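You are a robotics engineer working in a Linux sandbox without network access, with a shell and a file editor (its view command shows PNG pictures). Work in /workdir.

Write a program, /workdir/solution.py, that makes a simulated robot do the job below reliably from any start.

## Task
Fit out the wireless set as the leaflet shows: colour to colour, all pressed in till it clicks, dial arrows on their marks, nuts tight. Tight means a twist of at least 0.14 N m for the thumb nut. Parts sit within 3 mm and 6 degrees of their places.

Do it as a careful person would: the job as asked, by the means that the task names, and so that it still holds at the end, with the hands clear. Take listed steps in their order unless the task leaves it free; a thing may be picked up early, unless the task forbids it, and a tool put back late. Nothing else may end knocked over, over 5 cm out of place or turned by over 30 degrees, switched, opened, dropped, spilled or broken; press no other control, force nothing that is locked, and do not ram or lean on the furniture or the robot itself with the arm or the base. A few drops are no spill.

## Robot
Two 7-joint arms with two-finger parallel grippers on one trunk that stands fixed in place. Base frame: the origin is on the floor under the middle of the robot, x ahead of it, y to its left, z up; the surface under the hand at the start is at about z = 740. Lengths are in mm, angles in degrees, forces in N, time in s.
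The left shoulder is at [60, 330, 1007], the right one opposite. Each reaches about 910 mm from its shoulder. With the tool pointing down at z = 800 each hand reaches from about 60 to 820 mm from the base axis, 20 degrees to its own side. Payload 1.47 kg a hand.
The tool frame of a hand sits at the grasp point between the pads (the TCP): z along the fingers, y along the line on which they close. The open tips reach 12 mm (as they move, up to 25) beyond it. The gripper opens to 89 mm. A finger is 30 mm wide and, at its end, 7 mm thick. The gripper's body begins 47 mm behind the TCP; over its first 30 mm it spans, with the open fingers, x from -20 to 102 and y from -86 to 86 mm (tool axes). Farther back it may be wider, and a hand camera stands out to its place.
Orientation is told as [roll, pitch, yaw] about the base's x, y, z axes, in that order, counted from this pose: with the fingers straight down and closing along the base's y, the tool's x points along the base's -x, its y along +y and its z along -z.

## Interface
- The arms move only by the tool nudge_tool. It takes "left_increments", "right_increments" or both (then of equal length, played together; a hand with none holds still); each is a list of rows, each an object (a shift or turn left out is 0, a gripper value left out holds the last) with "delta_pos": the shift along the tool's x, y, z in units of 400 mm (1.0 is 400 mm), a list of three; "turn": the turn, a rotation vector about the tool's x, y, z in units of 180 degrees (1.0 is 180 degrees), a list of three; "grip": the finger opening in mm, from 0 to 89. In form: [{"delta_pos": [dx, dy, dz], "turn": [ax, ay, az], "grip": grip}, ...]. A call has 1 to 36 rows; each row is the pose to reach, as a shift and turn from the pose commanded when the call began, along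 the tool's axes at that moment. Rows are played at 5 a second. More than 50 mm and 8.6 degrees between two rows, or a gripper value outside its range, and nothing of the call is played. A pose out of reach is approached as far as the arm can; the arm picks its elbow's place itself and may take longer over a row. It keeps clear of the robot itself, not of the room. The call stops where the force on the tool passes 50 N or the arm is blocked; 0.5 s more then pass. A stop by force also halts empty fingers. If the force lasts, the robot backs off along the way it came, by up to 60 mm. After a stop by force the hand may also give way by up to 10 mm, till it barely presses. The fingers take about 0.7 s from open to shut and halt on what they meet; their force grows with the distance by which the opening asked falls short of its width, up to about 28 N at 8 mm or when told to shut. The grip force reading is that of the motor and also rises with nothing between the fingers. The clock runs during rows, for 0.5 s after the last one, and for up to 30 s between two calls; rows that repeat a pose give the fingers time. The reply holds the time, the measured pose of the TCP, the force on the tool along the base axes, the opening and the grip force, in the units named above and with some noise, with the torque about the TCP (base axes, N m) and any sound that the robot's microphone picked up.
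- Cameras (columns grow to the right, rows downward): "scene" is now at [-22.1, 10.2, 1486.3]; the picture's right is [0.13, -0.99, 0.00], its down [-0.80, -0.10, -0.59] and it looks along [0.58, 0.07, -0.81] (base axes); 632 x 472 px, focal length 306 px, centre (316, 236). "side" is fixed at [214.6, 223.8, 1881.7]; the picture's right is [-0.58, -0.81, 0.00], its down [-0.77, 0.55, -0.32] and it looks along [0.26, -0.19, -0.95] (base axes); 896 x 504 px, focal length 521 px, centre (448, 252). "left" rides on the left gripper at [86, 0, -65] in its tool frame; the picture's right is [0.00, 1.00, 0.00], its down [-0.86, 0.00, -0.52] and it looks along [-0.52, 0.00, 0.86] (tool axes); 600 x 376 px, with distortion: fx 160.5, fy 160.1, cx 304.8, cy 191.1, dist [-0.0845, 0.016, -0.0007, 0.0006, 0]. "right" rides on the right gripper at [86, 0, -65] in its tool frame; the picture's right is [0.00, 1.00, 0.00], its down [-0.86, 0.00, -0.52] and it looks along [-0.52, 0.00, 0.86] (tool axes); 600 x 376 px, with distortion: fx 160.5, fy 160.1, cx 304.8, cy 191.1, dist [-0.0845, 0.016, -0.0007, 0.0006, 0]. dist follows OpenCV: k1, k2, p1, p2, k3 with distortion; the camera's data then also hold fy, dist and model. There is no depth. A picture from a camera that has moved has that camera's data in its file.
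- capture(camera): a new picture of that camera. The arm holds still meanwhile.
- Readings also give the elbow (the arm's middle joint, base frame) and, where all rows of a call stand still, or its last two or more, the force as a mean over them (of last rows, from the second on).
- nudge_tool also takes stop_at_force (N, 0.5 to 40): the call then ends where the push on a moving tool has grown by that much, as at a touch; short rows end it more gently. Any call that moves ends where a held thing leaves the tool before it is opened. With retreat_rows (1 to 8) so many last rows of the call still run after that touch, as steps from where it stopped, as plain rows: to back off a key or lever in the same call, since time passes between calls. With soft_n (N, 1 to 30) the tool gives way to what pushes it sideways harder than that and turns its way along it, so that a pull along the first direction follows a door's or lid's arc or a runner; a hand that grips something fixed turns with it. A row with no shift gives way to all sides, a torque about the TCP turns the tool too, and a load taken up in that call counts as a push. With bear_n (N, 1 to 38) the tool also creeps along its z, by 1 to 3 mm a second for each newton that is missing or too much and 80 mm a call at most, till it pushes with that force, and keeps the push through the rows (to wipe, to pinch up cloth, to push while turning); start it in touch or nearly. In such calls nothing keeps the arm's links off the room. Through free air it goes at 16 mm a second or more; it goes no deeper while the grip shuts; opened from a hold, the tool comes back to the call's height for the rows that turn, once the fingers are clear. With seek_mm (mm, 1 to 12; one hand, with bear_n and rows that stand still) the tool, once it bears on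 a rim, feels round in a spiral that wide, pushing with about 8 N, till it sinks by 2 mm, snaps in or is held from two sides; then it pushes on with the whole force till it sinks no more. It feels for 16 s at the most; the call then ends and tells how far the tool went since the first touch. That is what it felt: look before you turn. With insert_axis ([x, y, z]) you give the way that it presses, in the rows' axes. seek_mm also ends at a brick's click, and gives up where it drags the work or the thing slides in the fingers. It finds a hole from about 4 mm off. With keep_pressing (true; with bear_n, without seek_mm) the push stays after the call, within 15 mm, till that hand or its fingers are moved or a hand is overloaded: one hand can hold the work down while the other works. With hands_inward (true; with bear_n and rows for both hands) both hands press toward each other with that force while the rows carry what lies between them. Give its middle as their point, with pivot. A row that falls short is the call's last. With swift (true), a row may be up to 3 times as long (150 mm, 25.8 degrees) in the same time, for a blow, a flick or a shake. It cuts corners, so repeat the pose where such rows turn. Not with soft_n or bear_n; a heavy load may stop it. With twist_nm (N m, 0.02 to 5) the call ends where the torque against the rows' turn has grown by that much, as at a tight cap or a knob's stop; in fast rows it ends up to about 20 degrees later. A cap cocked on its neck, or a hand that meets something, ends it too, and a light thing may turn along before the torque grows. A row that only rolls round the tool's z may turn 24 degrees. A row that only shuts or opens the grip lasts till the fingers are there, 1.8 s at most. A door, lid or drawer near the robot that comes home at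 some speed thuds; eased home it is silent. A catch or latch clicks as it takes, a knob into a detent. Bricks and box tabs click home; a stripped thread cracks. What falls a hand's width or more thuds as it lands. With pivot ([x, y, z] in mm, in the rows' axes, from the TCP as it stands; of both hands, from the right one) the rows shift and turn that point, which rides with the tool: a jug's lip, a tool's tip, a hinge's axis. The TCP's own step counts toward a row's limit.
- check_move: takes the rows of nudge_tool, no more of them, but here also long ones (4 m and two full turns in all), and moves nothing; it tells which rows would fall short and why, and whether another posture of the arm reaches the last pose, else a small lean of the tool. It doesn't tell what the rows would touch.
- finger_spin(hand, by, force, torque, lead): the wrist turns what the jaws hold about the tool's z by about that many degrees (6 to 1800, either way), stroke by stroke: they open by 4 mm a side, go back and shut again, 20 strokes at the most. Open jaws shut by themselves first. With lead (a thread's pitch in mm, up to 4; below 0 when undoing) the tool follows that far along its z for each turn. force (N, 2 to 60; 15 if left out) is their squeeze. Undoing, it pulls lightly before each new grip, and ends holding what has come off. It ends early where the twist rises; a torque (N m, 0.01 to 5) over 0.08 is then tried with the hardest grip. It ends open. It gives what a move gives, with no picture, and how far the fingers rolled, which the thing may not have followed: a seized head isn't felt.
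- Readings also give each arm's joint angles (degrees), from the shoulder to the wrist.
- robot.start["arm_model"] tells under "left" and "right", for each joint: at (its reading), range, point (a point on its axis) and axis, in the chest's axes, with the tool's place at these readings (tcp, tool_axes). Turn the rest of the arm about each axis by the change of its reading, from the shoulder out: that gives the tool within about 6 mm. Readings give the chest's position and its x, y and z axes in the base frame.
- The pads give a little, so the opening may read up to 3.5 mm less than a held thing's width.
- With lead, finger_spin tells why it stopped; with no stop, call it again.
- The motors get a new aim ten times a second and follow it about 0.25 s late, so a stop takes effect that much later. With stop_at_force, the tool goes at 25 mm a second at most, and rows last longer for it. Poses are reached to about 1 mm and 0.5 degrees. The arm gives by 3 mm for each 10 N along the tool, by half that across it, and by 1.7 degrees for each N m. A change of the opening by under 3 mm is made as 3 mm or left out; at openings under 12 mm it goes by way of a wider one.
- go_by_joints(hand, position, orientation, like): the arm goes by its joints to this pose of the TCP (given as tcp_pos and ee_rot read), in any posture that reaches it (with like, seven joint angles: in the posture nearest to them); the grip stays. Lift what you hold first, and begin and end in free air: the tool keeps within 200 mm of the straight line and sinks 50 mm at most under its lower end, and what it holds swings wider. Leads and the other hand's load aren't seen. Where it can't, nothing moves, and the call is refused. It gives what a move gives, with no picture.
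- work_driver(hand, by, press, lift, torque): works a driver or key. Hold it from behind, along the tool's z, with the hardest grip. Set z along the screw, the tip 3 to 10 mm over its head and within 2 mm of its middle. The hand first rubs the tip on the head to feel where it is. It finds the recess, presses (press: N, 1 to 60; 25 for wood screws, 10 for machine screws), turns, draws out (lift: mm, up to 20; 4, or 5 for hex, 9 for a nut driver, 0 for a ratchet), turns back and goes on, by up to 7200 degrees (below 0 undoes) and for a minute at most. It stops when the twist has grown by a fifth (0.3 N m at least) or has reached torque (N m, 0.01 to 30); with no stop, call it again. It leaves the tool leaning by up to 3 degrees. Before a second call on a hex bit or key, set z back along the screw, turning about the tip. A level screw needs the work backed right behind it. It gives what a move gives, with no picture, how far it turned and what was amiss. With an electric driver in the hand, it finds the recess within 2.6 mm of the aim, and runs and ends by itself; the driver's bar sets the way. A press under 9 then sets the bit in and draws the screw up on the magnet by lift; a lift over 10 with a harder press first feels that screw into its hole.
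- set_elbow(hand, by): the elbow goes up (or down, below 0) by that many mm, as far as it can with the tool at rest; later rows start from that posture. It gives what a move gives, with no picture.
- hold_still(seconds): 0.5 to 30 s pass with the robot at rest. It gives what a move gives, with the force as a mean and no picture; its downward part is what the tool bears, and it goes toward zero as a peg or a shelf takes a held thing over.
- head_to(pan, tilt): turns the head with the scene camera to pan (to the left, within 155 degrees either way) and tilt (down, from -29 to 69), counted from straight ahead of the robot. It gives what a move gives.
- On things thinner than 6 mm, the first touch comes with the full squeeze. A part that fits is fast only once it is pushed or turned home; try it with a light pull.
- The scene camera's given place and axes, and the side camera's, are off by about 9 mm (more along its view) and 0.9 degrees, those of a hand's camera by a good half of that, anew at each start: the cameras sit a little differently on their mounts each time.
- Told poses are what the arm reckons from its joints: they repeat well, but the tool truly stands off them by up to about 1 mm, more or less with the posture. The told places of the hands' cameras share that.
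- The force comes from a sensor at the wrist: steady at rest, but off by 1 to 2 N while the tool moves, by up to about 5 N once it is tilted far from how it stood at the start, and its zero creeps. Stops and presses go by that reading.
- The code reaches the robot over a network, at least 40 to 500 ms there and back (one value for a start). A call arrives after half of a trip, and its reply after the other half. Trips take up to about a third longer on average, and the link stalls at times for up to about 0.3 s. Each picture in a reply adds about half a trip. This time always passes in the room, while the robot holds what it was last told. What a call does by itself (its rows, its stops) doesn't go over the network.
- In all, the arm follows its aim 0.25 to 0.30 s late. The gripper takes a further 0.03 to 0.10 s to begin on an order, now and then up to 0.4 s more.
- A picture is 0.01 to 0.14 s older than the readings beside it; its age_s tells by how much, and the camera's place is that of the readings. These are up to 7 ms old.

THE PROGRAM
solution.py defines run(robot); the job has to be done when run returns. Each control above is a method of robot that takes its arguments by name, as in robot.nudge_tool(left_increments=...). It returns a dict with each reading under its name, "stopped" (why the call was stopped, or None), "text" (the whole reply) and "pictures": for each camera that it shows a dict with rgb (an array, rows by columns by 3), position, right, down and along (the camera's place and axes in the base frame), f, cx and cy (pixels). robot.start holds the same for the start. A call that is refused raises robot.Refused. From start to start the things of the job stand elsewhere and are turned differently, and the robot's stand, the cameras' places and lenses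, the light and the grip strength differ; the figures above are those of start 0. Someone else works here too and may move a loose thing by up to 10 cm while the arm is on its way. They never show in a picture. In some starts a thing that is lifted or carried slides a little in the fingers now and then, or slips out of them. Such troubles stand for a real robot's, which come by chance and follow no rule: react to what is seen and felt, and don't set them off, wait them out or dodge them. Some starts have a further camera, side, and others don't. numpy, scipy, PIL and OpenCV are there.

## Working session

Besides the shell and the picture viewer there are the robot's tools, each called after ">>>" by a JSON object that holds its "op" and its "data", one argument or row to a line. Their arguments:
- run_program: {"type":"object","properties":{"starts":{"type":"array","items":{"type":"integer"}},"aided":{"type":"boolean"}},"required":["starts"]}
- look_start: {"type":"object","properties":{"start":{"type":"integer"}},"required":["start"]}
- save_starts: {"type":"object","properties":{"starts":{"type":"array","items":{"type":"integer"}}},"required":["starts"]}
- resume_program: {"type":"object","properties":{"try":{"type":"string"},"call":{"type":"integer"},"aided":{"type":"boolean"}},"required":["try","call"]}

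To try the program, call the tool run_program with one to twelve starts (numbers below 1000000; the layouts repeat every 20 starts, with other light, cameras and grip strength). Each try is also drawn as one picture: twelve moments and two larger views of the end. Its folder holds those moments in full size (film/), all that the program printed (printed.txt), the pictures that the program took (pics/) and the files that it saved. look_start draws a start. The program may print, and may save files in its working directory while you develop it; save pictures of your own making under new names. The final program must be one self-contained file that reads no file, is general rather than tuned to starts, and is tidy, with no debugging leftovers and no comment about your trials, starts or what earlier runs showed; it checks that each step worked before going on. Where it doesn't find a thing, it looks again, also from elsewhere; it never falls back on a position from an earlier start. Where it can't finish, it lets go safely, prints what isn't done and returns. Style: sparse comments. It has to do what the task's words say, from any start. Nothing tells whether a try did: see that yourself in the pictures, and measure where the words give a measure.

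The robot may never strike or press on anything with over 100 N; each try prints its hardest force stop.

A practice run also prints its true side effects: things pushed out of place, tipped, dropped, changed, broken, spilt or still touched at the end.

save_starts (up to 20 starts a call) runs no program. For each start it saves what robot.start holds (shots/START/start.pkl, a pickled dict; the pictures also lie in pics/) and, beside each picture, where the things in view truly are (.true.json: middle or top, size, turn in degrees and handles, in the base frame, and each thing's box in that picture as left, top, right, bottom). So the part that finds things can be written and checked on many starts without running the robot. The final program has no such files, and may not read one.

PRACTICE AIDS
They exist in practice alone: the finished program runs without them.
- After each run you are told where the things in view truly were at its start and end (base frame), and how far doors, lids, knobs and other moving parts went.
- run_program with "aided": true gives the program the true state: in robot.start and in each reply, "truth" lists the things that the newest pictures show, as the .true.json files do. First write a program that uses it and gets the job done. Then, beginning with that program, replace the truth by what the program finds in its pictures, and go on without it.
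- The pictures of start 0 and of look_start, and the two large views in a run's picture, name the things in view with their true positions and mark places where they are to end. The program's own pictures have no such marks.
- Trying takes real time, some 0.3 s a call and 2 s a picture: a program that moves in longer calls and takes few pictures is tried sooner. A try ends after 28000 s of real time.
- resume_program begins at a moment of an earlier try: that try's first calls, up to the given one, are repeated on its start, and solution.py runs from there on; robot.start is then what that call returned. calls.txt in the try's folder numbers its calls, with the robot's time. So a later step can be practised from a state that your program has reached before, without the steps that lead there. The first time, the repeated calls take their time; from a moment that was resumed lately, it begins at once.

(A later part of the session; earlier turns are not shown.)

```bash
cd /workdir && cat src/h_room.py src/m_look.py
```

```text
# ---------------------------------------------------------------- the work place

LEVEL = np.diag([0.01, 0.01, 1e5, 1e5, 1e5, 0.01])
TRAY_SHAPE, RACK_SHAPE = Shape(20).block((-160, 160), (-95, 95), (-16, 0), "pine"), Shape(6)
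for ring in itertools.product((36, 121), (-42.5, 42.5)):
    RACK_SHAPE.lathe([(20.5, 0, "pine"), (20.5, 6, "pine"), (15, 6, "pine"), (15, 0, "pine")], pose(pos=[*ring, 0]))


def blend(views, points, read, cover, reach=1e4, wanted=None):
    """The mean of what read(view, pixels) gives at each point, the near views counting most, and its weight."""
    total, weight = 0, np.zeros(points.shape[:-1] + (1,), np.float32)
    for view in views:
        distance = np.linalg.norm(points - view.eye, axis=-1)
        seen = distance < reach
        if wanted:
            seen[seen] = wanted(view.eye, points[seen])
        seen[seen] = view.shows(points[seen], cover)
        trust = (250 / np.maximum(distance[seen, None], 220)) ** 3
        values = read(view, view.project(points[seen])[:, None])
        total = total + np.zeros(points.shape[:-1] + values.shape[1:], np.float32)
        total[seen] += trust * values
        weight[seen] += trust
    return total / (weight + 0.01), weight[..., 0]


def painted(*paints):
    return lambda view, pixels: view.paint(pixels, np.array([PAINTS.index(paint) for paint in paints]))


def corners_of(solids):
    signs = np.array(list(itertools.product((-1, 1), repeat=3)))
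    return carry(solids.frames, solids.halves[:, None] * signs).reshape(-1, 3)


def leaning_wall(x, right, left):
    """What bounds a card stand whose foot begins at x."""
    return box((0, 400), (right, left), (0, 268)).moved(pose(spin(Y, 9), [x, 0, TABLE]))


def stepped_wall(starts, ys):
    cuts = np.r_[0, np.nonzero(np.diff(starts))[0] + 1, len(ys) - 1]
    return union(leaning_wall(starts[a], ys[a] - 5, ys[b] + 5) for a, b in zip(cuts, cuts[1:]))


def hollow_stand(x, middle):
    """A card stand from behind: the foot, which begins at x, the board that leans over it, and two gussets."""
    sides = (middle - 216, middle + 216)
    board = box((0, 90), sides, (-300, 5)).moved(pose(spin(Y, -29), [x + 28, 0, 1003]))
    return board + box((x, x + 200), sides, (0, TABLE + 3)) + union(leaning_wall(x, y - 12, y + 12) for y in (middle - 126, middle + 126))


def find_tray(views, case, end, step=5):
    """The frame of the top of the tray beyond this end of the case: the oblong of pale pine that stands out best."""
    def pale(view, pixels):
        return (painted("pine")(view, pixels) + ramp(view.tones(pixels)[0] + 0.4, 1.0)) / 2

    middle, (a, b), best = case @ pose(spin(Z, 90), [340 * end, 0, TRAY]), (160 // step, 95 // step), (-9, None)
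    for yaw in range(-21, 22, 3):
        frame = middle @ pose(spin(Z, yaw))
        layer, weight = blend(views, level_grid(frame, 300, 220, 0, step), pale, CASE.moved(case))
        layer = np.dstack([layer[..., 0], np.ones(weight.shape, np.float32)]) * (weight[..., None] > 0.01)

        def mean(along, across, dx=0, dy=0):
            sums = np.roll(cv2.blur(layer, (along, across)), (-dy, -dx), axis=(0, 1))[b + 4:-b - 4, a + 4:-a - 4]
            return (sums[..., 0] + 0.03) / (sums[..., 1] + 0.06)

        sides = [mean(3, 2 * b, dx=s * (a - 1)) - mean(3, 2 * b, dx=s * (a + 2)) for s in (-1, 1)]
        sides += [mean(2 * a, 3, dy=s * (b - 1)) - mean(2 * a, 3, dy=s * (b + 2)) for s in (-1, 1)]
        score = np.mean(sides, axis=0) + np.min(sides, axis=0) / 2 + mean(2 * a, 2 * b) / 2
        row, col = np.unravel_index(score.argmax(), score.shape)
        if score.max() > best[0]:
            best = score.max(), frame @ pose(pos=[(col + a + 4) * step - 300, (row + b + 4) * step - 220, 0])
    return best[1]


class Room:
    """The table with the case and the trays on it, and the bounds within which the hands keep."""

    def __init__(self, case, trays=()):
        self.case, self.trays, self.extras, self.holders = case, trays, Solids(), Solids()
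        low, high = self.spread()
        self.near, self.right, self.left, self.far = low[0] - 150, low[1] - 400, high[1] + 400, high[0]
        self.back = self.stands = leaning_wall(self.far - 5, -2000, 2000)

    def blocks(self):
        return CASE.moved(self.case) + union(TRAY_SHAPE.solids.moved(tray) for tray in self.trays)

    def spread(self):
        return np.sort(corners_of(self.blocks()), axis=0)[[0, -1]]

    def ground(self):
        table = box((self.near - 6, self.far + 400), (self.right - 6, self.left + 6), (TABLE - 60, TABLE))
        return table + self.blocks() + self.extras

    def fittings(self):
        return (POSTS + CLIP_SOLIDS).moved(self.case) + self.holders

    def walls(self):
        sides = ((self.right, -1, 70, 800), (self.left, 1, 5, 835))
        return self.stands + union(box((start, 1500), (edge + way * gap, edge + way * 900), (0, top)) for edge, way, *low in sides
                                 for start, gap, top in ((0, *low), (0, 260, 1100), (self.far + 60, 70, 1050)))

    def level(self, points):
        """The height of the table, tray or panel at these places."""
        blocks = self.blocks()
        over = blocks.distances(points * (1, 1, 0) + (TABLE + 8) * Z) < 0
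        return np.max(np.where(over, blocks.frames[:, 2, 3] + blocks.halves[:, 2], TABLE), axis=-1).round()

    def inside(self, points, by=0.0):
        return (points[..., 0] > self.near + by) & (points[..., 1] > self.right + by) & (points[..., 1] < self.left - by)

    def measure(self, views, step=3):
        """Refine the trays, and find the valve rack and the table's edges."""
        self.trays = refine(TRAY_SHAPE, self.trays, views, (10, 6, 4, 3, 2), CASE.moved(self.case), LEVEL)
        racks = np.concatenate([self.trays, self.trays @ pose(spin(Z, 180))])
        self.extras = RACK_SHAPE.solids.moved(racks[edge_score(RACK_SHAPE, racks, views).argmax()])
        low, high = self.spread()
        grid = level_grid(pose(pos=(low + high) / 2 * (1, 1, 0)), 450, 900, TABLE, step)
        wood, weight = blend(views, grid, painted("wood"), self.blocks().grown(2))
        wood, xs, ys = np.where(weight > 0.01, wood[..., 0], 0.5), grid[0, :, 0], grid[:, 0, 1]

        def edge(places, share, start, way):
            beyond = places[(way * (places - start) > 10) & (share < 0.3)]
            return way * np.min(way * beyond, initial=way * start + 250)

        self.near, self.far = edge(xs, wood[(ys > low[1]) & (ys < high[1])].mean(axis=0), low[0], -1), high[0]
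        share = wood[:, (xs > low[0]) & (xs < high[0])].mean(axis=1)
        self.right, self.left = edge(ys, share, low[1], -1), edge(ys, share, high[1], 1)

    def measure_back(self, views, cover, step=3):
        """Wall off what is not bare wood behind the work."""
        grid = level_grid(pose(pos=[self.far + 30, (self.left + self.right) / 2, 0]), 120, (self.left - self.right) / 2 - 15, TABLE, step)
        red, weight = blend(views, grid, lambda view, pixels: view.tones(pixels)[1], self.blocks().grown(2) + cover.grown(4))
        red, xs, ys, seen = red[..., 0], grid[0, :, 0], grid[:, 0, 1], weight > 0.02
        other = seen & (red < 0.45 * np.median(red[seen & (xs < self.far - 20)])) & (xs > self.far - 6)
        other = ndimage.binary_opening(other, np.ones((3, 2)))
        starts = ndimage.grey_closing(np.where(other, xs, xs[-1]).min(axis=1), 21, mode="nearest")
        starts = ndimage.grey_opening(starts, 11, mode="nearest") // 6 * 6
        self.back = self.stands = stepped_wall(starts, ys)
        left = ys > self.left - 560
        foot = left & (starts < starts[left].min() + 20)
        if 380 < np.ptp(ys[foot]) < 445 and foot.sum() * step > 330:
            self.stands = stepped_wall(starts + 100 * foot, ys) + hollow_stand(np.median(starts[foot]), ys[foot].min() + 211)


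# ---------------------------------------------------------------- looking

PARKED, MOST_SWEEPS = (330, 440, 1130), 30


def eye_pose(eye, yaw, down):
    """The tool pose that brings its camera to this place, looking along the yaw and so many degrees down."""
    rot = spin(Z, yaw) @ spin(Y, np.subtract(down, 58.8)) @ TOOL_DOWN
    return pose(rot, eye - turned(rot, CAMERA[:3, 3]))


def way_out(arm, tool, width, world, length=45.0):
    """The freest straight way out of this pose for the fingers, as a shift."""
    angles = np.arange(-90, 91, 10)
    ways = spin(Y, angles) @ -Z @ tool[:3, :3].T
    frames = shifted(tool, ways[:, None] * (length * np.linspace(0.15, 1, 9) ** 2)[:, None])
    gaps = np.minimum(clearance(frames, finger_spheres(width), world), clearance(frames, BODY, world))
    merit = np.minimum(gaps, 4).min(axis=1) + np.minimum(gaps, 20).mean(axis=1) / 5 + ways[:, 2] - np.abs(angles) / 150
    return length * ways[np.argmax(merit - np.minimum(arm.reach(frames[:, -1], Solids())[0], 50) / 10)]


def stiff(shift, turn, rot=np.eye(3)):
    """A stiffness for refine, from how far a pose may be off along and about the axes of rot."""
    axes = np.kron(np.eye(2), rot)
    return axes @ np.diag(4 / np.square(np.r_[np.broadcast_to(shift, 3), np.broadcast_to(turn, 3)])) @ axes.T


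def corrected(view, seen, true):
    """The view, moved so that what it showed at one frame lies at the other."""
    view = copy(view)
    view.told = true @ inverse(seen) @ view.told
    return view


def unseen_side(views, place):
    """The slanting direction from the place that lies farthest from all the views."""
    ways = unit(circle(24) + 0.7 * Z)
    return ways[np.max([ways @ unit(view.eye - place) for view in views] or [ways[:, 0]], axis=0).argmin()]


def key_spin(kind, frame, views, cover, turns):
    """For each turn, how plainly the views show the pale stripe of a valve's key there."""
    stripe = (spin(Z, np.add.outer(turns, (-22, -3, 3, 22))) @ (13 * X))[:, :, None] + np.outer(np.arange(-33, -22, 2.0), Z)
    total, weight = np.zeros(len(turns)), 0.3
    for view in views:
        seen = shifted(frame, refine(kind.shape, frame[None], [view], (2, 1.5, 1), cover, stiff(1.0, 0.2))[0, :3, 3] - frame[:3, 3])
        points, eye = carry(seen, stripe.reshape(-1, 3)).reshape(stripe.shape), carry(inverse(seen), [view.eye])[0]
        light = view.tones(view.project(points))[0]
        ridge = light[:, 1:3].mean(axis=1) - light[:, ::3].max(axis=1)
        shown = view.shows(points, cover + kind.shape.solids.grown(-1).moved(seen)).all(axis=1)
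        trust = shown * np.clip(3 * spin(Z, turns) @ X @ unit(eye * (1, 1, 0)) - 1.7, 0, 1)[:, None] * (130 / np.linalg.norm(eye)) ** 2
        total, weight = total + (trust * np.clip(ridge, 0, 2)).mean(axis=1), weight + trust.mean(axis=1)
    return total / weight


def arrow_spin(kind, frame, views, cover, turns):
    """For each turn, how well the views' pictures of a dial's top match its arrow."""
    arrow = cv2.fillPoly(np.zeros((233, 233), np.uint8), [np.int32(np.multiply(ARROW, 8) + 116)], 1)
    arrow = cv2.GaussianBlur(arrow.astype(np.float32), (0, 0), 6)[::4, ::4]
    face, total, weight = level_grid(pose(), 14.5, 14.5, 11, 0.5), np.zeros(len(turns)), 0.05
    within = (np.linalg.norm(face[..., :2], axis=-1) < 14.5).astype(np.float32)
    for view in views:
        facing = dot(unit(view.eye - frame[:3, 3]), frame[:3, 2])
        if facing > 0.35 and view.shows(carry(frame, face[within > 0][::20]), cover).mean() > 0.85:
            plans = (view.sample(view.project(level_grid(frame @ pose(spin(Z, turn)), 17.5, 17.5, 11, 0.5))).mean(axis=-1) for turn in turns)
            trust = (facing * 150 / np.linalg.norm(view.eye - frame[:3, 3])) ** 2
            total += trust * np.nan_to_num([cv2.matchTemplate(plan, arrow, cv2.TM_CCOEFF_NORMED, mask=within).max() for plan in plans], posinf=0)
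            weight += trust
    return np.maximum(total / weight, 0) ** 2 * 0.6


def best_spin(kind, frame, views, cover, span=180):
    """The frame spun about its axis to where the arrow or key shows, and how plainly it shows."""
    turns = np.arange(-span, span, 1.0)
    scores = (key_spin if kind.sort == "valve" else arrow_spin)(kind, frame, views, cover, turns)
    return frame @ pose(spin(Z, turns[ndimage.gaussian_filter1d(scores, 2, mode="wrap").argmax()])), scores.max()


class Lookout:
    """Keeps track of where things are, and moves the arms among them."""

    def __init__(self, robot):
        self.state = dict(robot.start, clicks=0, pops=0)
        self.arms = [Arm(robot, hand, self.state) for hand in HANDS]
        self.arms[0].other, self.arms[1].other = self.arms[::-1]
        self.parts = [Part(seat.kind) for seat in leaflet()]
        self.room, self.planner, self.ghosts, self.sweeps = None, None, [], 0

    def loose(self):
        return [part for part in self.parts if not part.seat]

    def world(self, arm):
        things = self.planner.world() if self.planner else box((200, 1500), (-1500, 1500), (0, 1010))
        return things + arm.other.solids()

    def cover(self, part):
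        """What may hide the part from a camera."""
        return self.planner.world(part).grown(-0.7).near(part.frame[:3, 3], 200)

    def go(self, arm, tool, then=None, stages=9):
        """Travel to the tool pose, in a posture that also suits the pose that is to follow."""
        world = self.world(arm)
        first, (q,) = arm.reach((tool if then is None else then)[None], world, arm.q, 2.5)
        second, (q,) = arm.reach(tool[None], world, q, 1.25, 6.0)
        if np.isinf(first + second):
            raise Trouble("out of reach")
        arm.travel(q, tool, world, self.room.inside if arm.load else None, stages)

    def park(self, arm):
        tools = pose(spin(Z, np.arange(0, 360, 30)) @ TOOL_DOWN, np.multiply(PARKED, (1, arm.side, 1)))
        for _ in range(5):
            with suppress(Trouble):
                if np.linalg.norm((arm.tool - tools[0])[:3, 3]) > 20:
                    self.go(arm, tools[arm.reach(tools, Solids(), arm.q, cling=3.0)[0].argmin()])
                return
            arm.nudge(shifted(arm.aim, way_out(arm, arm.tool, arm.width, self.world(arm), 60)), stop_at_force=6, step=5)
        raise Trouble(f"the {arm.hand} arm is hemmed in")

    def use(self, arm):
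        """Have the other arm keep out of this one's way."""
        if not arm.other.load:
            self.park(arm.other)

    def peek(self, arm, tool, room=0.0):
        """A picture from this pose, raised till the hand has so much room; none if the arm can't get there."""
        with suppress(Trouble):
            if arm.load:
                return []
            self.use(arm)
            if arm.width < 85:
                arm.grip(89)
            tools = shifted(tool, np.outer(np.arange(0, 150, 5), Z))
            self.go(arm, tools[np.argmax(clearance(tools, arm.spheres(), self.planner.world()) > room)], stages=3)
            return [arm.capture()]
        return []

    def overview(self):
        """Views from high above, and the case's frame as they show it."""
        views = []
        for x, apart, yaw, down in ((314, 330, 0, 59), (560, 340, 180, 79), (480, 250, 180, 85), (640, 420, 180, 70)):
            for arm in self.arms:
                with suppress(Trouble):
                    self.go(arm, eye_pose([x, 70 + arm.side * apart, 1160], yaw, down))
                    views.append(arm.capture())
            if len(views) >= 4:
                cases, likeness = spot_case(views)
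                if likeness > 0.24 - 0.01 * len(views):
                    return views, cases[0]
        raise Trouble("the set was not found")

    def view_panel(self, case):
        views = []
        for arm in self.arms:
            for yaw, down in ((-100, 60), (-140, 85), (180, 50), (130, 85), (90, 75)):
                eye = case[:3, 3] + (-20, 80 * arm.side, PANEL) - 195 * spin(Z, arm.side * yaw) @ spin(Y, down) @ X
                views += self.peek(arm, eye_pose(np.minimum(eye, (self.room.far - 45, 1e4, 1e4)), arm.side * yaw, down), 38)
        return views

    def tune_cameras(self, case):
        """Calibrate the hands' cameras on the panel; gives the case's frame."""
        views, guesses, cameras = [], [case], [arm.camera for arm in self.arms]
        for _ in range(2):
            views += self.view_panel(guesses[0])
            with suppress(Trouble):
                guesses = [spot_case(views)[0][0], case]
                case = tune(views, guesses, cameras)
                for camera in cameras:
                    balance(views, case, camera)
                return case
        raise Trouble("the panel was not recognised")

    def survey(self):
        """Find the set and the parts; look closer at what is doubtful, and again for what is missing."""
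        views, case = self.overview()
        room = self.room = Room(case)
        room.extras = box((0, 1500), (-1500, 1500), (0, 865))
        self.planner = Planner(room, self.arms, self.parts)
        room.case = self.tune_cameras(case)
        room.trays = np.array([find_tray(views, room.case, end) for end in (-1, 1)])
        low = self.sweep()
        room.measure(views + low)
        room.measure_back(views + low, Solids())
        self.find(self.parts, low)
        room.measure_back(views + low, union(part.solids for part in self.parts))
        for tries in range(3):
            for part in self.parts:
                if part.frame is not None and part.score < part.kind.sure * (1.15 if tries == 0 and "cream" in part.kind.name else 0.95):
                    with suppress(Trouble):
                        self.inspect(part)
            if tries == 2 or all(part.frame is not None for part in self.parts):
                break
            self.review()
        found = [part for part in self.parts if part.frame is not None]
        room.measure_back(views + low, union(part.solids for part in found))
        room.holders = union(HOLDERS[part.kind.name].moved(levelled(part.kind, part.frame)) for part in found
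                             if part.kind.name in HOLDERS and room.level(part.frame[:3, 3]) == TRAY)

    def sweep(self):
        """Low views all over the table, from other places each time."""
        (_, right, _), (far, left, _) = self.room.spread()
        ahead, aside, down = ((0, 0, 74), (-40, 70, 88), (20, -60, 58))[self.sweeps % 3]
        self.sweeps += 1
        xs, ys = far + ahead - np.array([50, 150, 250, 350]), np.linspace(left + 30, right - 30, 6) + aside
        lanes = [(self.arms[0], ys[2::-1]), (self.arms[1], ys[3:])]
        return [view for arm, own in lanes for lane, y in enumerate(own) for x in xs[::(-1) ** lane]
                for view in self.peek(arm, eye_pose([x, y, 898 + down], 180, down), 10)]

    def find(self, parts, views, near=None, ghosts=()):
        """Look for these parts in the views, all over the table or about a place, but not where the ghosts are."""
        room = self.room
        low, high = np.array([room.near, room.right, 0]), np.array([room.far + 70, room.left, PANEL + 1 if self.sweeps > 1 else TRAY + 1])
        if near is not None:
            low, high = np.maximum(low, near - 170), np.r_[np.minimum(high, near + 170)[:2], PANEL + 1]
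        for part in parts:
            part.frame = None
        if parts and views and np.all(high - low > 40):
            find_parts(parts, [part for part in self.parts if part not in parts] + list(ghosts), views, room, low, high)

    def take_views(self, tools, rays, cost, count, wanted):
        """Pictures from the cheapest of these tool poses, along rays that lie far apart; the first ones from about the wanted sides."""
        arms, holder = [arm for arm in self.arms if not arm.load], union(arm.solids() for arm in self.arms if arm.load)
        spheres = np.r_[finger_spheres(89)[np.r_[0:8, 34:46]], BODY, BETWEEN_FINGERS]
        tips, views = carry(tools, spheres[:8, :3]), []
        cost[(clearance(tools, spheres, self.planner.world() + holder.grown(25) + TRUNK) < 15) | np.any(tips[..., 2] < self.room.level(tips) + 40, axis=1)] = np.inf
        for _ in range(count + 4):
            total = cost + (angle_between(-rays, wanted[len(views)]) / 12 if len(views) < len(wanted) else 0)
            best = np.argsort(total)[:200]
            costs = np.array([arm.reach(tools[best], self.room.walls() + holder.grown(30), arm.q)[0] + total[best]
                              + 2 * (bool(views) and arm.camera is not views[-1].camera) for arm in arms])
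            if np.isinf(costs.min()):
                break
            arm, pick = arms[costs.min(axis=1).argmin()], best[costs.min(axis=0).argmin()]
            new = self.peek(arm, tools[pick])
            if arm.other.load and not new:
                self.park(arm)
            cost += (9 if new else 2) * np.maximum(1 - angle_between(rays, rays[pick]) / 100, 0) ** 2
            cost[pick], views = np.inf, views + new
            if len(views) == count:
                break
        return views

    def look(self, place, size, count, without=(), wanted=(), downs=(35, 52, 70), distances=(90, 125, 170)):
        """Pictures of a place from several sides."""
        yaw, down, distance, aside, lower = np.array(list(itertools.product(range(0, 360, 30), downs, distances, (-35, 0, 35), (0, 15, 30)))).T
        rays, cover = spin(Z, yaw) @ spin(Y, down) @ X, self.planner.world(*without).grown(-0.7).near(place, 200)
        eyes, points = place - rays * (distance + size)[:, None], place + np.r_[circle(5) * 0.6, [0.4 * Z]] * size
        cost = distance / 40 + np.abs(aside) / 50 + (lower > 15) / 3 + 8 * cover.hide(*np.broadcast_arrays(points, eyes[:, None])).mean(axis=1)
        return self.take_views(eye_pose(eyes, yaw + aside, down + lower), rays, cost, count, wanted)

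    def look_at_load(self, arm):
        """The other hand's pictures of what this one holds: across the fingers, between them, and from a third side."""
        part, axes = arm.load, arm.tool[:3, (1, 0)].T
        yaw, down, roll, distance, lower = np.array(list(itertools.product(range(0, 360, 20), (-20, 5, 30), range(0, 360, 90), (80, 110, 150, 200), (-30, 0)))).T
        aims = pose(spin(Z, yaw) @ spin(Y, down) @ spin(X, roll), part.frame[:3, 3])
        tools = aims @ eye_pose(-np.outer(distance + part.kind.size, X), 0, lower)
        points, eyes = np.broadcast_arrays(carry(part.frame, part.kind.shape.skin[::12, :3]), (tools @ CAMERA)[:, None, :3, 3])
        cost = distance / 25 + 4 * gripper_solids(arm.width + 2).moved(arm.tool).hide(points, eyes).mean(axis=1)
        cost[tools[:, 2, 2] > 0.36] = np.inf
        return self.take_views(tools, aims[:, :3, 0], cost, 3, -arm.side * np.sign(axes[:, 1:2]) * axes)

    def size_up(self, part, views):
        """Fit the part afresh near where it was taken to be; gives whether it is there."""
        kind, place = part.kind, part.frame[:3, 3]
        cover, ground = self.cover(part), self.planner.ground(part).near(place, 90)
        if part.socketed or not views:
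            return part.socketed
        fits = [polish(kind, part.frame[None], views, cover, ground)]
        if kind.sort == "coil":
            fits.append(polish(kind, fits[0][0] @ pose(spin(X, np.arange(20, 360, 20))), views, cover, ground))
        if fits[0][1] < kind.sure or kind.sort in ("nut", "knob", "dial", "plug"):
            patch = kind.patches[0]
            fits.append(fit_at(kind, patch, carry(fits[0][0], patch.anchors).mean(axis=0), views, cover, ground))
        frame, part.score = max(fits, key=lambda fit: fit[1])
        part.score *= belief(kind, frame, self.room)
        there = part.score > kind.sure * max(0.6, 0.8 - 0.05 * part.troubles)
        if there:
            part.frame = frame
        return there

    def inspect(self, part):
        """Make sure of the poses of the part and its neighbours from close by; gives the views."""
        kind, place, axis = part.kind, part.frame[:3, 3], part.frame[:3, 2]
        ends = [axis + 0.6 * Z, 0.6 * Z - axis] if kind.name == "knob" and abs(axis[2]) < 0.6 else []
        views = self.look(place, kind.size, 3, without=[part], wanted=ends)
        there = self.size_up(part, views)
        if 0.5 * kind.sure < part.score < 0.9 * kind.sure:
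            views += self.look(place, kind.size, 2, without=[part], wanted=[unseen_side(views, place)])
            there = self.size_up(part, views)
        if not there:
            ghost = Part(kind, part.frame)
            self.seek_near(part, place)
            if part.frame is None or part.score < 0.8 * kind.sure or np.linalg.norm(part.frame[:3, 3] - place) > 4:
                self.ghosts.append(ghost)
                raise Trouble(f"the {kind.name} was not where it had been seen")
        for other in self.loose():
            if other is not part and other.solids.distance(place) < kind.size + 35 and not self.size_up(other, views):
                frame = other.frame
                self.find([other], views, place)
                other.frame = other.frame if other.frame is not None and other.score > other.kind.sure else frame
        return views

    def find_key(self, part, views):
        """Spin the part's frame to its arrow or key; gives whether that was seen."""
        valve, hinted = part.kind.sort == "valve", False
        if part.frame[2, 2] < (0.97 if valve else 0.3):
            return False
        place, enough = part.frame[:3, 3] - 25 * valve * Z, 0.7 if valve else 0.3
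        for _ in range(5):
            frame, plainness = best_spin(part.kind, part.frame, views, self.cover(part))
            if plainness > enough:
                part.frame = frame
                return True
            hinted = valve and plainness > 0.08 and not hinted
            enough = 0.3 if hinted else enough
            side = frame[:3, 0] + 0.7 * Z if hinted else unseen_side(views, place)
            views += self.look(place, 15 if valve else part.kind.size, 1, without=[part], wanted=[side])
        return False

    def seek_near(self, part, place):
        place = place * (1, 1, 0) + (self.room.level(place) + 15) * Z
        self.find([part], self.look(place, 70, 4, downs=(55, 75), distances=(130, 160)), place)

    def follow_case(self, views):
        """The case's frame as these views show it; as it was, if they don't."""
        case, plain = self.room.case, 40 + 30 * len(views)
        cover = union(part.solids for part in self.parts).grown(1).moved(inverse(case))
        seen, agreeing = calibrate(views, case, (), (5, 3, 2), cover)
        if agreeing.sum() < 1.5 * plain:
            fits = [calibrate(views, guess, (), (14, 10, 7, 5, 3, 2), cover) for guess in [case] + spot_case(views, case)[0]]
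            elsewhere, more = max(fits, key=lambda fit: fit[1].sum())
            if more.sum() > max(plain, 1.5 * agreeing.sum()):
                return elsewhere
        return seen if agreeing.sum() > max(plain - 35, len(agreeing) / 2) else case

    def move_case(self, case):
        for part in self.parts:
            if part.seat or part.socketed:
                part.frame = case @ inverse(self.room.case) @ part.frame
        self.room.case = case

    def track_case(self):
        views = self.look(self.room.case[:3, 3] + PANEL * Z, 0, 3, downs=(55, 75), distances=(230, 260))
        self.move_case(self.follow_case(views))

    def review(self):
        """Sweep the table again: follow the case, check the loose parts and look for the missing ones."""
        views = self.sweep()
        self.move_case(self.follow_case(best_views(views, self.room.case[:3, 3] + PANEL * Z, Solids(), 6)))
        lost = [part for part in self.loose() if part.frame is None or not self.size_up(part, best_views(views, part.frame[:3, 3], self.cover(part), 6))]
        self.find(lost, views, ghosts=self.ghosts)
        self.ghosts = []

    def locate(self, kind):
        """The loose part of this kind that was seen best; sweeps the table for it if need be."""
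        for tries in range(4):
            seen = [part for part in self.loose() if part.kind is kind and part.frame is not None]
            if seen:
                return max(seen, key=lambda part: part.score - part.troubles / 10)
            if tries < 3 and self.sweeps < MOST_SWEEPS:
                self.review()
        return None
```

```bash
cd /workdir && cat src/n_job.py
```

```text
# ---------------------------------------------------------------- handling

def widest(tool, width, world, most=20):
    """The opening, up to so much over this width, that leaves the most room on both sides of each finger."""
    openings = np.minimum(width + np.arange(4, most + 1, 1.0), 89)
    fingers = np.array([finger_spheres(opening) for opening in openings])
    tops = world.frames[:, 2, 3] + dot(np.abs(world.frames[:, 2, :3]), world.halves)
    gaps = clearance(tool, fingers, world[tops > carry(tool, fingers[0, :8, :3])[:, 2].min()])
    return openings[np.minimum(gaps, (openings - width) / 2).argmax()]


def slips(kind, hold, width):
    """Holds into which a part may have slid or turned between the pads."""
    skin = carry(hold, kind.shape.skin[:, :3])
    off_pads = np.abs(skin - (0, 0, tip_reach(width) - 18)) - (15, 0, 18)
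    pivot = pose(pos=skin[np.argsort(np.maximum(off_pads[:, ::2], 0).sum(axis=1) - off_pads[:, 1])[:8]].mean(axis=0))
    slides = pose(pos=np.array([(0, 0, 0), (4, 0, 0), (-4, 0, 0), (0, 0, 4), (0, 0, -4), (0, 0, 9), (0, 0, -9)]))
    turns = np.r_[spin(Y, (0, 12, -12, 25, -25, 45, -45, 70, -70)), spin(X, (-8, 8) if kind.sort == "valve" else ())]
    holds = (slides[:, None] @ pivot @ pose(turns) @ inverse(pivot) @ hold).reshape(-1, 4, 4)
    return np.r_[holds, hold @ pose(spin(X, (-40, -20, -8, 8, 20, 40)))] if kind.sort == "coil" else holds


def fit_hold(arm, views):
    """The held part's pose as the views show it, its match, and the match of the pose in which it is taken to be."""
    kind, cover, best = arm.load.kind, gripper_solids(arm.width).grown(0.5).moved(arm.tool), arm.tool @ arm.hold
    frames = refine(kind.shape, best[None], views, (2, 1.5, 1), cover, stiff(0.4, 0.5))
    for _ in views[:2]:
        starts = arm.tool @ slips(kind, inverse(arm.tool) @ best, arm.width)
        frames = np.r_[frames, refine(kind.shape, starts, views, (4, 3, 2, 1.5, 1), cover, stiff((2, 0.5, 2), (0.5, 4, 0.5), arm.tool[:3, :3]))]
        scores = match(kind, frames, views, cover)
        shown = scores * sum(np.bincount(sightlines(kind.shape, frames, view, cover)[0], minlength=len(frames)) for view in views)
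        scores *= (shown / (shown.max() + 1e-6)) ** 0.25 if len(views) > 1 else 1
        best = frames[scores.argmax()]
    return best, scores.max(), scores[0]


def squared(kind, hold, width):
    """The hold that shutting fingers make of one that is askew."""
    axis, pads = hold[:3, 2 if kind.round else 0], pose(pos=[0, hold[1, 3], tip_reach(width) - 8])
    hold = pads @ pose(align(axis, unit(axis * (1, 0, 1)))) @ inverse(pads) @ hold
    return shifted(hold, -hold[1, 3] * Y)


class Handler(Lookout):
    """Picks parts up, passes them from hand to hand and lays them down."""

    def near_hand(self, arm, part):
        """What the fingers have to keep clear of, the part aside."""
        other = arm.other
        return self.planner.world(part).near(part.frame[:3, 3], 350) + (gripper_solids(other.width).moved(other.tool) if other.load else Solids())

    def close_on(self, part, grip, views=()):
        """Bring the open fingers about the part and shut them; the views are the other hand's, if that holds it."""
        arm, kind = grip.arm, part.kind
        tool, world = part.frame @ grip.frame, self.near_hand(arm, part)
        opening = widest(tool, grip.width, world)
        away = way_out(arm, tool, opening, world + part.solids)
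        if clearance(shifted(tool, away), finger_spheres(arm.width), world + part.solids) < 6:
            arm.grip(opening)
        self.go(arm, shifted(tool, away), tool)
        view, cover = arm.capture(), world.grown(-0.7).near(tool[:3, 3], 200)
        if view.shows(carry(part.frame, kind.shape.hull), cover).mean() > 0.4 and not part.socketed:
            frame = refine(kind.shape, part.frame[None], [view, *views], (3, 2, 1.5), cover, stiff(1.0, 1.0) if views else stiff((1.5, 1.5, 0.3), 0.5))
            if not views and part.troubles < 3 and match(kind, frame, [view], cover)[0] < 0.45 * min(part.score, kind.sure):
                raise Trouble(f"the {kind.name} has moved")
            shift = frame[0, :3, 3] - part.frame[:3, 3]
            tool = shifted(tool, shift * min(1, 3 / np.linalg.norm(shift + 1e-6)))
        arm.move(shifted(tool, away), shifted(tool, away / 2), grip=opening, step=12)
        arm.nudge(tool, stop_at_force=7, step=4)
        blocked = np.linalg.norm(arm.tool[:3, 3] - tool[:3, 3]) > 3
        if not blocked:
            arm.grip(0)
        if blocked or not (6 if grip.askew else grip.width - 4.5) < arm.width < grip.width + (7.5 if kind.sort == "valve" else 3):
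            arm.grip(opening)
            arm.move(shifted(tool, away))
            raise Trouble(f"the {kind.name} was not caught")
        arm.load, arm.grasp, part.left_in, part.socketed = part, grip, None, False
        arm.hold = squared(kind, inverse(grip.frame), arm.width) if grip.askew else inverse(grip.frame)

    def check_load(self, arm):
        if arm.load and (arm.width < 4 or "left the tool" in (arm.stopped or "")):
            part, arm.load = arm.load, None
            if not arm.other.load:
                part.fall()
            raise Trouble(f"the {part.kind.name} slipped out")
        if arm.load and not arm.grasp.askew and arm.width < arm.grasp.width - 7:
            arm.grasp.askew = True
            raise Trouble(f"the {arm.load.kind.name} has shifted in the fingers")

    def pick_up(self, part, grip):
        arm = grip.arm
        part.missed.append(part.frame @ grip.frame)
        self.use(arm)
        self.close_on(part, grip)
        start = arm.aim
        arm.move(shifted(start, 12 * Z), step=4)
        arm.move(shifted(start, 55 * Z), step=20)
        self.check_load(arm)
        part.missed = []

    def middle(self):
        return np.array([self.room.near + 130, np.clip(self.room.case[1, 3], 0, 60), 990])

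    def show_hold(self, arm):
        """Hold the load out for the other hand's camera, and correct the hold where the pictures plainly call for it."""
        part, kind = arm.load, arm.load.kind
        tools = pose(spin(Z, np.arange(0, 360, 15)) @ arm.tool[:3, :3], self.middle())
        self.go(arm, tools[np.argmin(arm.reach(tools, self.world(arm), arm.q)[0] + 8 * np.abs(np.abs(tools[:, 1, 1]) - 0.75))])
        self.check_load(arm)
        views = self.look_at_load(arm)
        self.park(arm.other)
        frame, best, kept = fit_hold(arm, views + [arm.capture()])
        plain = views and best > 0.72 * kind.sure
        if best > (kept * (1.15 if kind.sort == "coil" else 1.4) if plain else max(0.35 * kind.sure, 2 * kept)):
            arm.hold, part.frame = inverse(arm.tool) @ frame, frame
        if plain and best > 0.9 * kind.sure and arm.grasp.askew:
            arm.grasp.askew, arm.grasp.width = False, arm.width + 1
        if views and not plain and best > 1.25 * kept and kind.sort != "valve":
            arm.grasp.askew = True

    def study_hold(self, arm):
        """Check how the part sits in the fingers; gives the case's frame as this hand sees it."""
        self.check_load(arm)
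        part, kind, views = arm.load, arm.load.kind, [arm.capture()]
        case = self.follow_case(views) if CASE.moved(self.room.case).distance(part.frame[:3, 3]) < 100 else self.room.case
        if np.linalg.norm(carry(case @ inverse(self.room.case), part.frame[None, :3, 3]) - part.frame[:3, 3]) > 6:
            self.move_case(case)
            raise Trouble("the set has moved")
        frame, best, kept = fit_hold(arm, views)
        slid, tilted = np.linalg.norm(untwist(inverse(part.frame) @ frame).reshape(2, 3), axis=1)
        if best < 0.4 * kind.sure or (best > 1.2 * kept and (slid > 4.5 or tilted > 10)):
            with suppress(Trouble):
                self.show_hold(arm)
            if not arm.load:
                raise Trouble(f"the {kind.name} slipped out")
        elif kind.name == "dial":
            frame, plainness = best_spin(kind, part.frame, views, self.cover(part), 25)
            arm.hold = inverse(arm.tool) @ frame if plainness > 0.33 else arm.hold
        return case

    def let_go(self, arm):
        part, arm.load = arm.load, None
        world = self.near_hand(arm, part)
        opening = widest(arm.tool, arm.grasp.width, world, 14)
        arm.grip(opening)
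        start, away = arm.tool, way_out(arm, arm.tool, opening, world + part.solids, 50)
        arm.nudge(shifted(arm.aim, away / 5), step=5)
        arm.move(shifted(start, away))

    def hand_over(self, giver, grip):
        part, taker, world = giver.load, grip.arm, self.planner.world()
        frames = pose(Rotation.random(1500, 0).as_matrix(), self.middle() + self.planner.dice.uniform(-55, 55, (1500, 3)))
        tools = [frames @ inverse(giver.hold), frames @ grip.frame]
        facing = sum(arm.side * tool[:, 1, 2] + np.maximum(tool[:, 2, 2], 0) for arm, tool in zip((giver, taker), tools))
        facing[np.minimum(*(clearance(tool, BODY, world + TRUNK) for tool in tools)) < 45] = np.inf
        best = np.argsort(facing)[:250]
        first, second = (arm.reach(tool[best], world, arm.q, cling=0.5)[0] for arm, tool in zip((giver, taker), tools))
        cost = first + second + frames[best, 2, 3] / 100 + facing[best]
        if np.isinf(cost.min()):
            raise Trouble("the hands can't meet")
        meeting = frames[best[cost.argmin()]]
        self.go(giver, meeting @ inverse(giver.hold))
        self.study_hold(giver)
        if np.abs(untwist(inverse(meeting) @ part.frame)).max() > 5:
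            self.go(giver, meeting @ inverse(giver.hold))
        self.close_on(part, grip, [giver.capture()])
        self.let_go(giver)
        self.check_load(taker)
        self.park(giver)

    def over(self, arms, tools, width, height, world, extra=0):
        """Bring one of the arms to so high above the handiest of these tool poses; gives the arm and that pose's index."""
        path = shifted(tools[:, None], np.outer(np.linspace(0, height, 4), Z))
        gaps = np.minimum(clearance(path, finger_spheres(width), world), clearance(path, BODY, world) / 2).min(axis=1)
        risk = np.where(gaps > -1, np.maximum(5 - gaps, 0) ** 2 / 3 + (angle_between(tools[:, :3, 2], -Z) / 60) ** 2, np.inf)
        costs = risk + extra + [sum(arm.reach(path[:, k], world, arm.q)[0] for k in (0, -1)) / 2 for arm in arms]
        for flat in np.argsort(costs, axis=None)[:min(4, np.isfinite(costs).sum())]:
            arm, pick = arms[flat // len(tools)], flat % len(tools)
            self.check_load(arm)
            with suppress(Trouble):
                self.use(arm)
                self.go(arm, path[pick, -1], tools[pick])
                return arm, pick
        raise Trouble("there is no room for the hand")

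    def hover(self, arm, targets, height):
        """Carry the part to so high above the handiest of these poses and check on it; gives that pose as this hand sees it."""
        case = None
        for _ in range(2):
            tools = targets @ inverse(arm.hold)
            straddles = clearance(tools, gap_spheres(arm.width), self.planner.ground()) < 0
            pick = self.over([arm], tools, arm.width + 4, height + 15, self.planner.world(), 15 * straddles)[1]
            arm.move(shifted(tools[pick], height * Z))
            case = self.study_hold(arm) if case is None else case
            if np.abs(untwist(inverse(shifted(targets[pick], height * Z)) @ arm.tool @ arm.hold)).max() < 8:
                break
        return case @ inverse(self.room.case) @ targets[pick]

    def lay_down(self, arm, targets):
        part, height = arm.load, 40 if arm.grasp.askew else 18
        target = self.hover(arm, targets, height)
        tool = target @ inverse(arm.hold)
        arm.move(shifted(tool, height * Z))
        arm.nudge(shifted(tool, 6 * Z), stop_at_force=4, step=4)
        if not arm.stopped:
            arm.touch(12, 3)
        self.check_load(arm)
        self.let_go(arm)
        part.frame = target
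        if arm.grasp.askew:
            part.fall()

    def get_rid_of(self, arm):
        """Lay the load down in the open: as it rests if that can be done, else in any way."""
        part, world = arm.load, self.planner.world()
        rests = [tilt for tilt in part.kind.rests if tilt != (0 if part.kind.sort == "coil" else 46)]
        for tilts, count in ((rests, 2), (rests, 8), ((60, 120), 4), ((30, 150), 4), ((0, 180), 8)):
            places = [rest @ part.kind.grasps.copies for tilt in tilts
                      for rest in self.planner.resting_places(part, tilt, part.frame[:3, 3], world, count)]
            arm.grasp.askew |= tilts is not rests
            with suppress(Trouble):
                if places:
                    self.lay_down(arm, np.concatenate(places))
            if not arm.load:
                return
        for _ in range(3):
            arm.nudge(shifted(arm.aim, -100 * Z), stop_at_force=4, step=4)
            if arm.stopped:
                break
        self.let_go(arm)
        part.fall()

    def empty_hands(self):
        for arm in self.arms:
            with suppress(Trouble):
                self.check_load(arm)
            with suppress(Trouble):
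                if arm.load and arm.other.load:
                    self.let_go(arm)
                if arm.load:
                    arm.nudge(shifted(arm.aim, 25 * Z), step=6)
                    self.check_load(arm)
                    self.show_hold(arm)
            with suppress(Trouble):
                if arm.load:
                    self.get_rid_of(arm)


# ---------------------------------------------------------------- the job

class Fitter(Handler):
    """Brings the parts into their seats and makes them fast."""

    def feel_in(self, arm, seat, home, trial, last):
        """Feel round for the seat with the held part and push; gives whether the part may be left there."""
        tool, clicks = home @ inverse(arm.hold), arm.clicks
        arm.move(shifted(tool, (seat.entry + 3) * Z), step=6)
        arm.bear(12 if seat.snaps else 10, 3 + min(trial, 2))
        self.check_load(arm)
        aside, above = np.linalg.norm((arm.tool - tool)[:2, 3]), (arm.tool - tool)[2, 3]
        entered = -6 < above < seat.snug and aside < 3.8 + 0.6 * trial
        if not (entered and seat.snaps) or arm.clicks > clicks:
            return entered
        sunk = arm.push(42, 9)
        self.check_load(arm)
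        if seat.kind.name == "cartridge":
            return last or sunk > 7
        return aside < 2.3 and above > -0.7 and (sunk < 9 if seat.kind.round else last and sunk < 3)

    def draw_out(self, arm, seat, home):
        """Lift the held part off its seat, or push it home if it proves to stick in it; gives whether it came off."""
        rise = (seat.entry + 12 + home[2, 3] - arm.load.frame[2, 3]) * Z
        top = shifted(arm.tool, rise)
        arm.nudge(top, step=6)
        self.check_load(arm)
        if not arm.caught:
            arm.move(top, step=6)
            return True
        arm.nudge(shifted(arm.aim, -rise), step=6)
        if seat.snaps:
            arm.push(42, 9)
            self.check_load(arm)
        return False

    def key_in(self, arm, seat, home):
        """Lower the held valve at several places till its base enters, then press at several turns till its key does; gives whether the base did."""
        def height():
            self.check_load(arm)
            return arm.load.frame[2, 3] - home[2, 3]

        def lift(above, turn):
            tool = shifted(home @ pose(spin(Z, turn), place) @ inverse(arm.hold), above * Z)
            arm.move(shifted(arm.tool, (above - height()) * Z), tool, step=5)

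        clicks, rim = arm.clicks, np.inf
        for place in np.r_[[0 * Z], circle(6) * 2.4, circle(12) * 4.6]:
            lift(seat.entry + 6, 0)
            arm.touch(seat.entry + 11, 5)
            touched = height()
            if touched < 1.5:
                return False
            if touched < rim - 2.5:
                arm.push(15, 6)
                if height() < max(touched - 2.5, 8):
                    break
                rim = touched
        else:
            return False
        highest = -np.inf
        for tries, turn in enumerate((0, 6, -6, 12, -12, 18, -18, 0)):
            if arm.clicks > clicks or height() < highest - 2.3:
                break
            if tries:
                place = (inverse(home) @ arm.load.frame)[:3, 3] * (1, 1, 0)
                lift(height() + 6, turn)
            arm.push(22, 16)
            highest = max(highest, height())
        if arm.clicks == clicks:
            arm.push(29)
            self.check_load(arm)
        return True

    def insert(self, arm, seat, targets):
        """Bring the held part into its seat and push; gives whether it clicked."""
        kind, clicks = seat.kind, arm.clicks
        slides = (0, 1.6, -1.6, 0, 0) if kind.name == "cartridge" else (0, 0, 0)
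        for trial, slide in enumerate(slides):
            if trial and not slide:
                self.show_hold(arm)
            if not slide:
                target = self.hover(arm, targets, seat.entry + 12)
            if arm.grasp.askew:
                raise Trouble(f"the {kind.name} sits askew in the fingers")
            home = target @ pose(pos=slide * Z)
            arm.move(shifted(home @ inverse(arm.hold), (seat.entry + 12) * Z), step=6)
            entered = self.key_in(arm, seat, home) if kind.sort == "valve" else self.feel_in(arm, seat, home, trial, trial + 1 == len(slides))
            if entered or arm.clicks > clicks or not self.draw_out(arm, seat, home):
                return arm.clicks > clicks
        raise Trouble(f"the {kind.name} did not go in")

    def stand_over(self, place, width, part, leans=(0,)):
        """Bring the handier hand, pointing down at this opening, above the place; gives the arm and its pose with the tips there."""
        rots = (spin(Z, np.arange(0, 360, 15))[:, None] @ spin(Y, np.array(leans)) @ TOOL_DOWN).reshape(-1, 3, 3)
        tools = pose(rots, place - tip_reach(width) * rots[:, :, 2])
        arm, pick = self.over(self.arms, tools, width, 50, self.planner.ground(part) + self.room.walls())
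        arm.move(arm.aim, shifted(tools[pick], 30 * Z), grip=width, step=5)
        return arm, tools[pick]

    def press_home(self, part):
        """Press on the part's top with shut fingers; gives whether it clicked."""
        top = np.r_[part.frame[:2, 3], carry(part.frame, part.kind.shape.hull)[:, 2].max()]
        try:
            arm, tool = self.stand_over(top, 0, part)
        except Trouble:
            arm, tool = self.stand_over(top, 0, part, (-24, -12, 12, 24))
        clicks = arm.clicks
        arm.move(shifted(tool, 8 * Z))
        arm.touch(18)
        if arm.stopped and arm.clicks == clicks:
            arm.push(44)
        arm.move(shifted(tool, 40 * Z))
        return arm.clicks > clicks

    def tighten(self, part, seat):
        """Spin the nut down its stud; gives whether it was there and came tight."""
        arm, tool = self.stand_over((self.room.case @ seat.frame)[:3, 3] + Z, 32, part)
        arm.nudge(tool, stop_at_force=8, step=5)
        tight = there = np.linalg.norm((arm.tool - tool)[:3, 3]) < 3
        if there:
            arm.grip(0)
            tight = there = 18 < arm.width < 25
            arm.grip(32)
        for _ in range(4 * there):
            arm.call("finger_spin", hand=arm.hand, by=1800, torque=0.2, lead=0.8)
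            tight, arm.aim = "torque" in (arm.stopped or ""), arm.tool
            if arm.stopped:
                break
        arm.move(shifted(arm.aim, 45 * Z))
        return tight

    def height_in(self, part, seat):
        """How far close pictures show the part above its place in the seat; None if it is not in the seat."""
        kind, home, views = part.kind, self.room.case @ seat.frame, []
        if part.socketed:
            return part.frame[2, 3] - home[2, 3]
        if kind.round and abs(home[2, 2]) > 0.99:
            home = home @ pose(spin(Z, angle_about(Z, home[:3, 0], part.frame[:3, 0])))
        cover, starts = self.planner.ground(part).grown(-0.7).near(home[:3, 3], 200), shifted(home, np.outer(np.arange(0, seat.snug + 3, 2), Z))
        for enough in (0.4, 0.3) if kind.name == "link" else (0.75, 0.65):
            sides = [unseen_side(views, home[:3, 3])] if views else []
            new = self.look(home[:3, 3], kind.size, 2, without=[part], wanted=sides, downs=(35, 52))
            views += [corrected(view, self.follow_case([view]), self.room.case) for view in new]
            frames = refine(kind.shape, starts, views, (3, 2, 1.5), cover, stiff((0.5, 0.5, 2), 1.5))
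            scores = match(kind, frames, views, cover)
            off = (frames[scores.argmax()] - home)[:3, 3]
            if scores.max() > enough * kind.sure and np.linalg.norm(off[:2]) < 2.5 and off[2] < seat.snug + 3:
                part.frame, part.score = frames[scores.argmax()], scores.max()
                return off[2]
        return None

    def make_fast(self, part, seat):
        """Press or screw a part that stands in its seat home; gives whether it is home."""
        if part.kind.name == "nut":
            return any(self.tighten(part, seat) and (self.height_in(part, seat) or 0) < 2.5 for _ in range(2))
        for tries in range(3):
            height = self.height_in(part, seat)
            if height is None or part.kind.name == "link":
                return height is not None
            if tries == 2:
                return height < 1.5 and part.score > part.kind.sure
            if self.press_home(part):
                return True

    def set_arrow(self, part, seat):
        """Turn a seated dial till its arrow is on the mark; gives whether it is."""
        home = self.room.case @ seat.frame
        for tries in range(3):
            views = self.look(home[:3, 3], 25, 2, without=[part], downs=(52, 70))
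            part.frame, plainness = best_spin(part.kind, home, views, self.cover(part))
            error = angle_about(Z, part.frame[:3, 0], home[:3, 0])
            if abs(error) < 2.5 + tries or tries == 2 or plainness < 0.3:
                return abs(error) < 5.5 and plainness >= 0.3
            arm, tool = self.stand_over(home[:3, 3] - 3 * Z, 46, part)
            arm.nudge(tool, stop_at_force=8, step=5)
            arm.grip(0)
            arm.nudge(arm.aim @ pose(spin(Z, -error)), twist_nm=0.6, step=2)
            arm.grip(46)
            arm.move(shifted(arm.tool, 45 * Z))

    def bring(self, part, move):
        arm, seat = move.grips[-1].arm, move.seat
        self.pick_up(part, move.grips[0])
        if len(move.grips) > 1:
            self.hand_over(move.grips[0].arm, move.grips[1])
        if not seat:
            return self.lay_down(arm, move.target @ (part.kind.grasps.copies if abs(move.target[2, 2]) > 0.99 else pose()[None]))
        if part.kind.sort == "coil":
            self.show_hold(arm)
        clicked = self.insert(arm, seat, move.target[None] if part.kind.keyed else move.target @ part.kind.grasps.copies)
        part.left_in, part.seat = seat, seat if clicked else None
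        if part.kind.sort == "valve" and not clicked:
            part.socketed, part.frame = True, shifted(self.room.case @ seat.frame, 4 * Z)
        self.let_go(arm)
        self.finish(part, seat)

    def finish(self, part, seat):
        if not (part.seat or self.make_fast(part, seat)):
            raise Trouble(f"the {part.kind.name} is not fast")
        part.seat, part.frame = seat, self.room.case @ seat.frame

    def recover(self, seat):
        """Put down whatever is held, and look for whatever fell; it may have stayed in the seat."""
        self.empty_hands()
        for part in self.parts:
            if part.fell_at is not None:
                place, part.fell_at, part.frame = part.fell_at, None, self.room.case @ seat.frame
                if part.kind is seat.kind and np.linalg.norm(place - part.frame[:3, 3]) < 60 and self.height_in(part, seat) is not None:
                    part.left_in, part.socketed = seat, part.kind.sort == "valve"
                    return self.finish(part, seat)
                part.frame = None
                self.seek_near(part, place)

    def advance(self, part, seat):
        """One more move toward filling the seat."""
        views = self.inspect(part)
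        move = self.planner.route(part, seat, not part.kind.keyed or self.find_key(part, views))
        for neighbour in self.planner.in_the_way(part) if move.cost > 14 else ():
            if np.isfinite(self.planner.put_aside(neighbour, part.frame[:3, 3]).cost):
                self.inspect(neighbour)
                part, move = neighbour, self.planner.put_aside(neighbour, part.frame[:3, 3])
                break
        taking = self.planner.takings(part).min() if np.isfinite(move.cost) else np.inf
        cost, grip = self.planner.snatch(part) if taking > 7 else (np.inf, None)
        if cost + 5 < taking:
            self.pick_up(part, grip)
        elif np.isfinite(move.cost):
            self.bring(part, move)
        else:
            raise Trouble(f"the {part.kind.name} can't be taken")
        self.recover(seat)

    def fill(self, seat):
        """Fill the seat, trying again after each trouble."""
        for _ in range(24):
            part = next((part for part in self.parts if part.left_in is seat and part.frame is not None), None) or self.locate(seat.kind)
            if part is None:
                return
            try:
                if not part.seat:
                    self.advance(part, seat)
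                if part.seat:
                    seat.done = part.kind.name != "dial" or self.set_arrow(part, seat)
                    return
            except Trouble:
                part.troubles += 1
                with suppress(Trouble):
                    self.recover(seat)
                    self.track_case()
                if part.troubles % 3 == 0 and self.sweeps < MOST_SWEEPS:
                    if part.frame is not None and not part.left_in and part.score < 1.2 * part.kind.sure:
                        self.ghosts.append(Part(part.kind, part.frame))
                        part.frame = None
                    self.review()

    def check_beside(self, seat):
        """Something was heard to come off: give up the seats nearby that have lost their parts."""
        for part in self.parts:
            beside = part.seat and part.kind.sort != "valve" and 0 < np.linalg.norm((part.seat.frame - seat.frame)[:2, 3]) < 72
            if beside and self.height_in(part, part.seat) is None:
                part.seat.done, part.seat, part.left_in, part.frame = False, None, None, None

    def fit_out(self, seats):
        self.survey()
        for seat in seats * 2:
            pops = self.state["pops"]
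            if not seat.done:
                self.fill(seat)
            if self.state["pops"] > pops:
                self.check_beside(seat)
        for arm in self.arms:
            self.park(arm)


def run(robot):
    seats = leaflet()
    try:
        Fitter(robot).fit_out(seats)
    except Trouble as trouble:
        print("Gave up:", trouble)
    for seat in seats:
        if not seat.done:
            print("Not done:", seat.kind.name)
```

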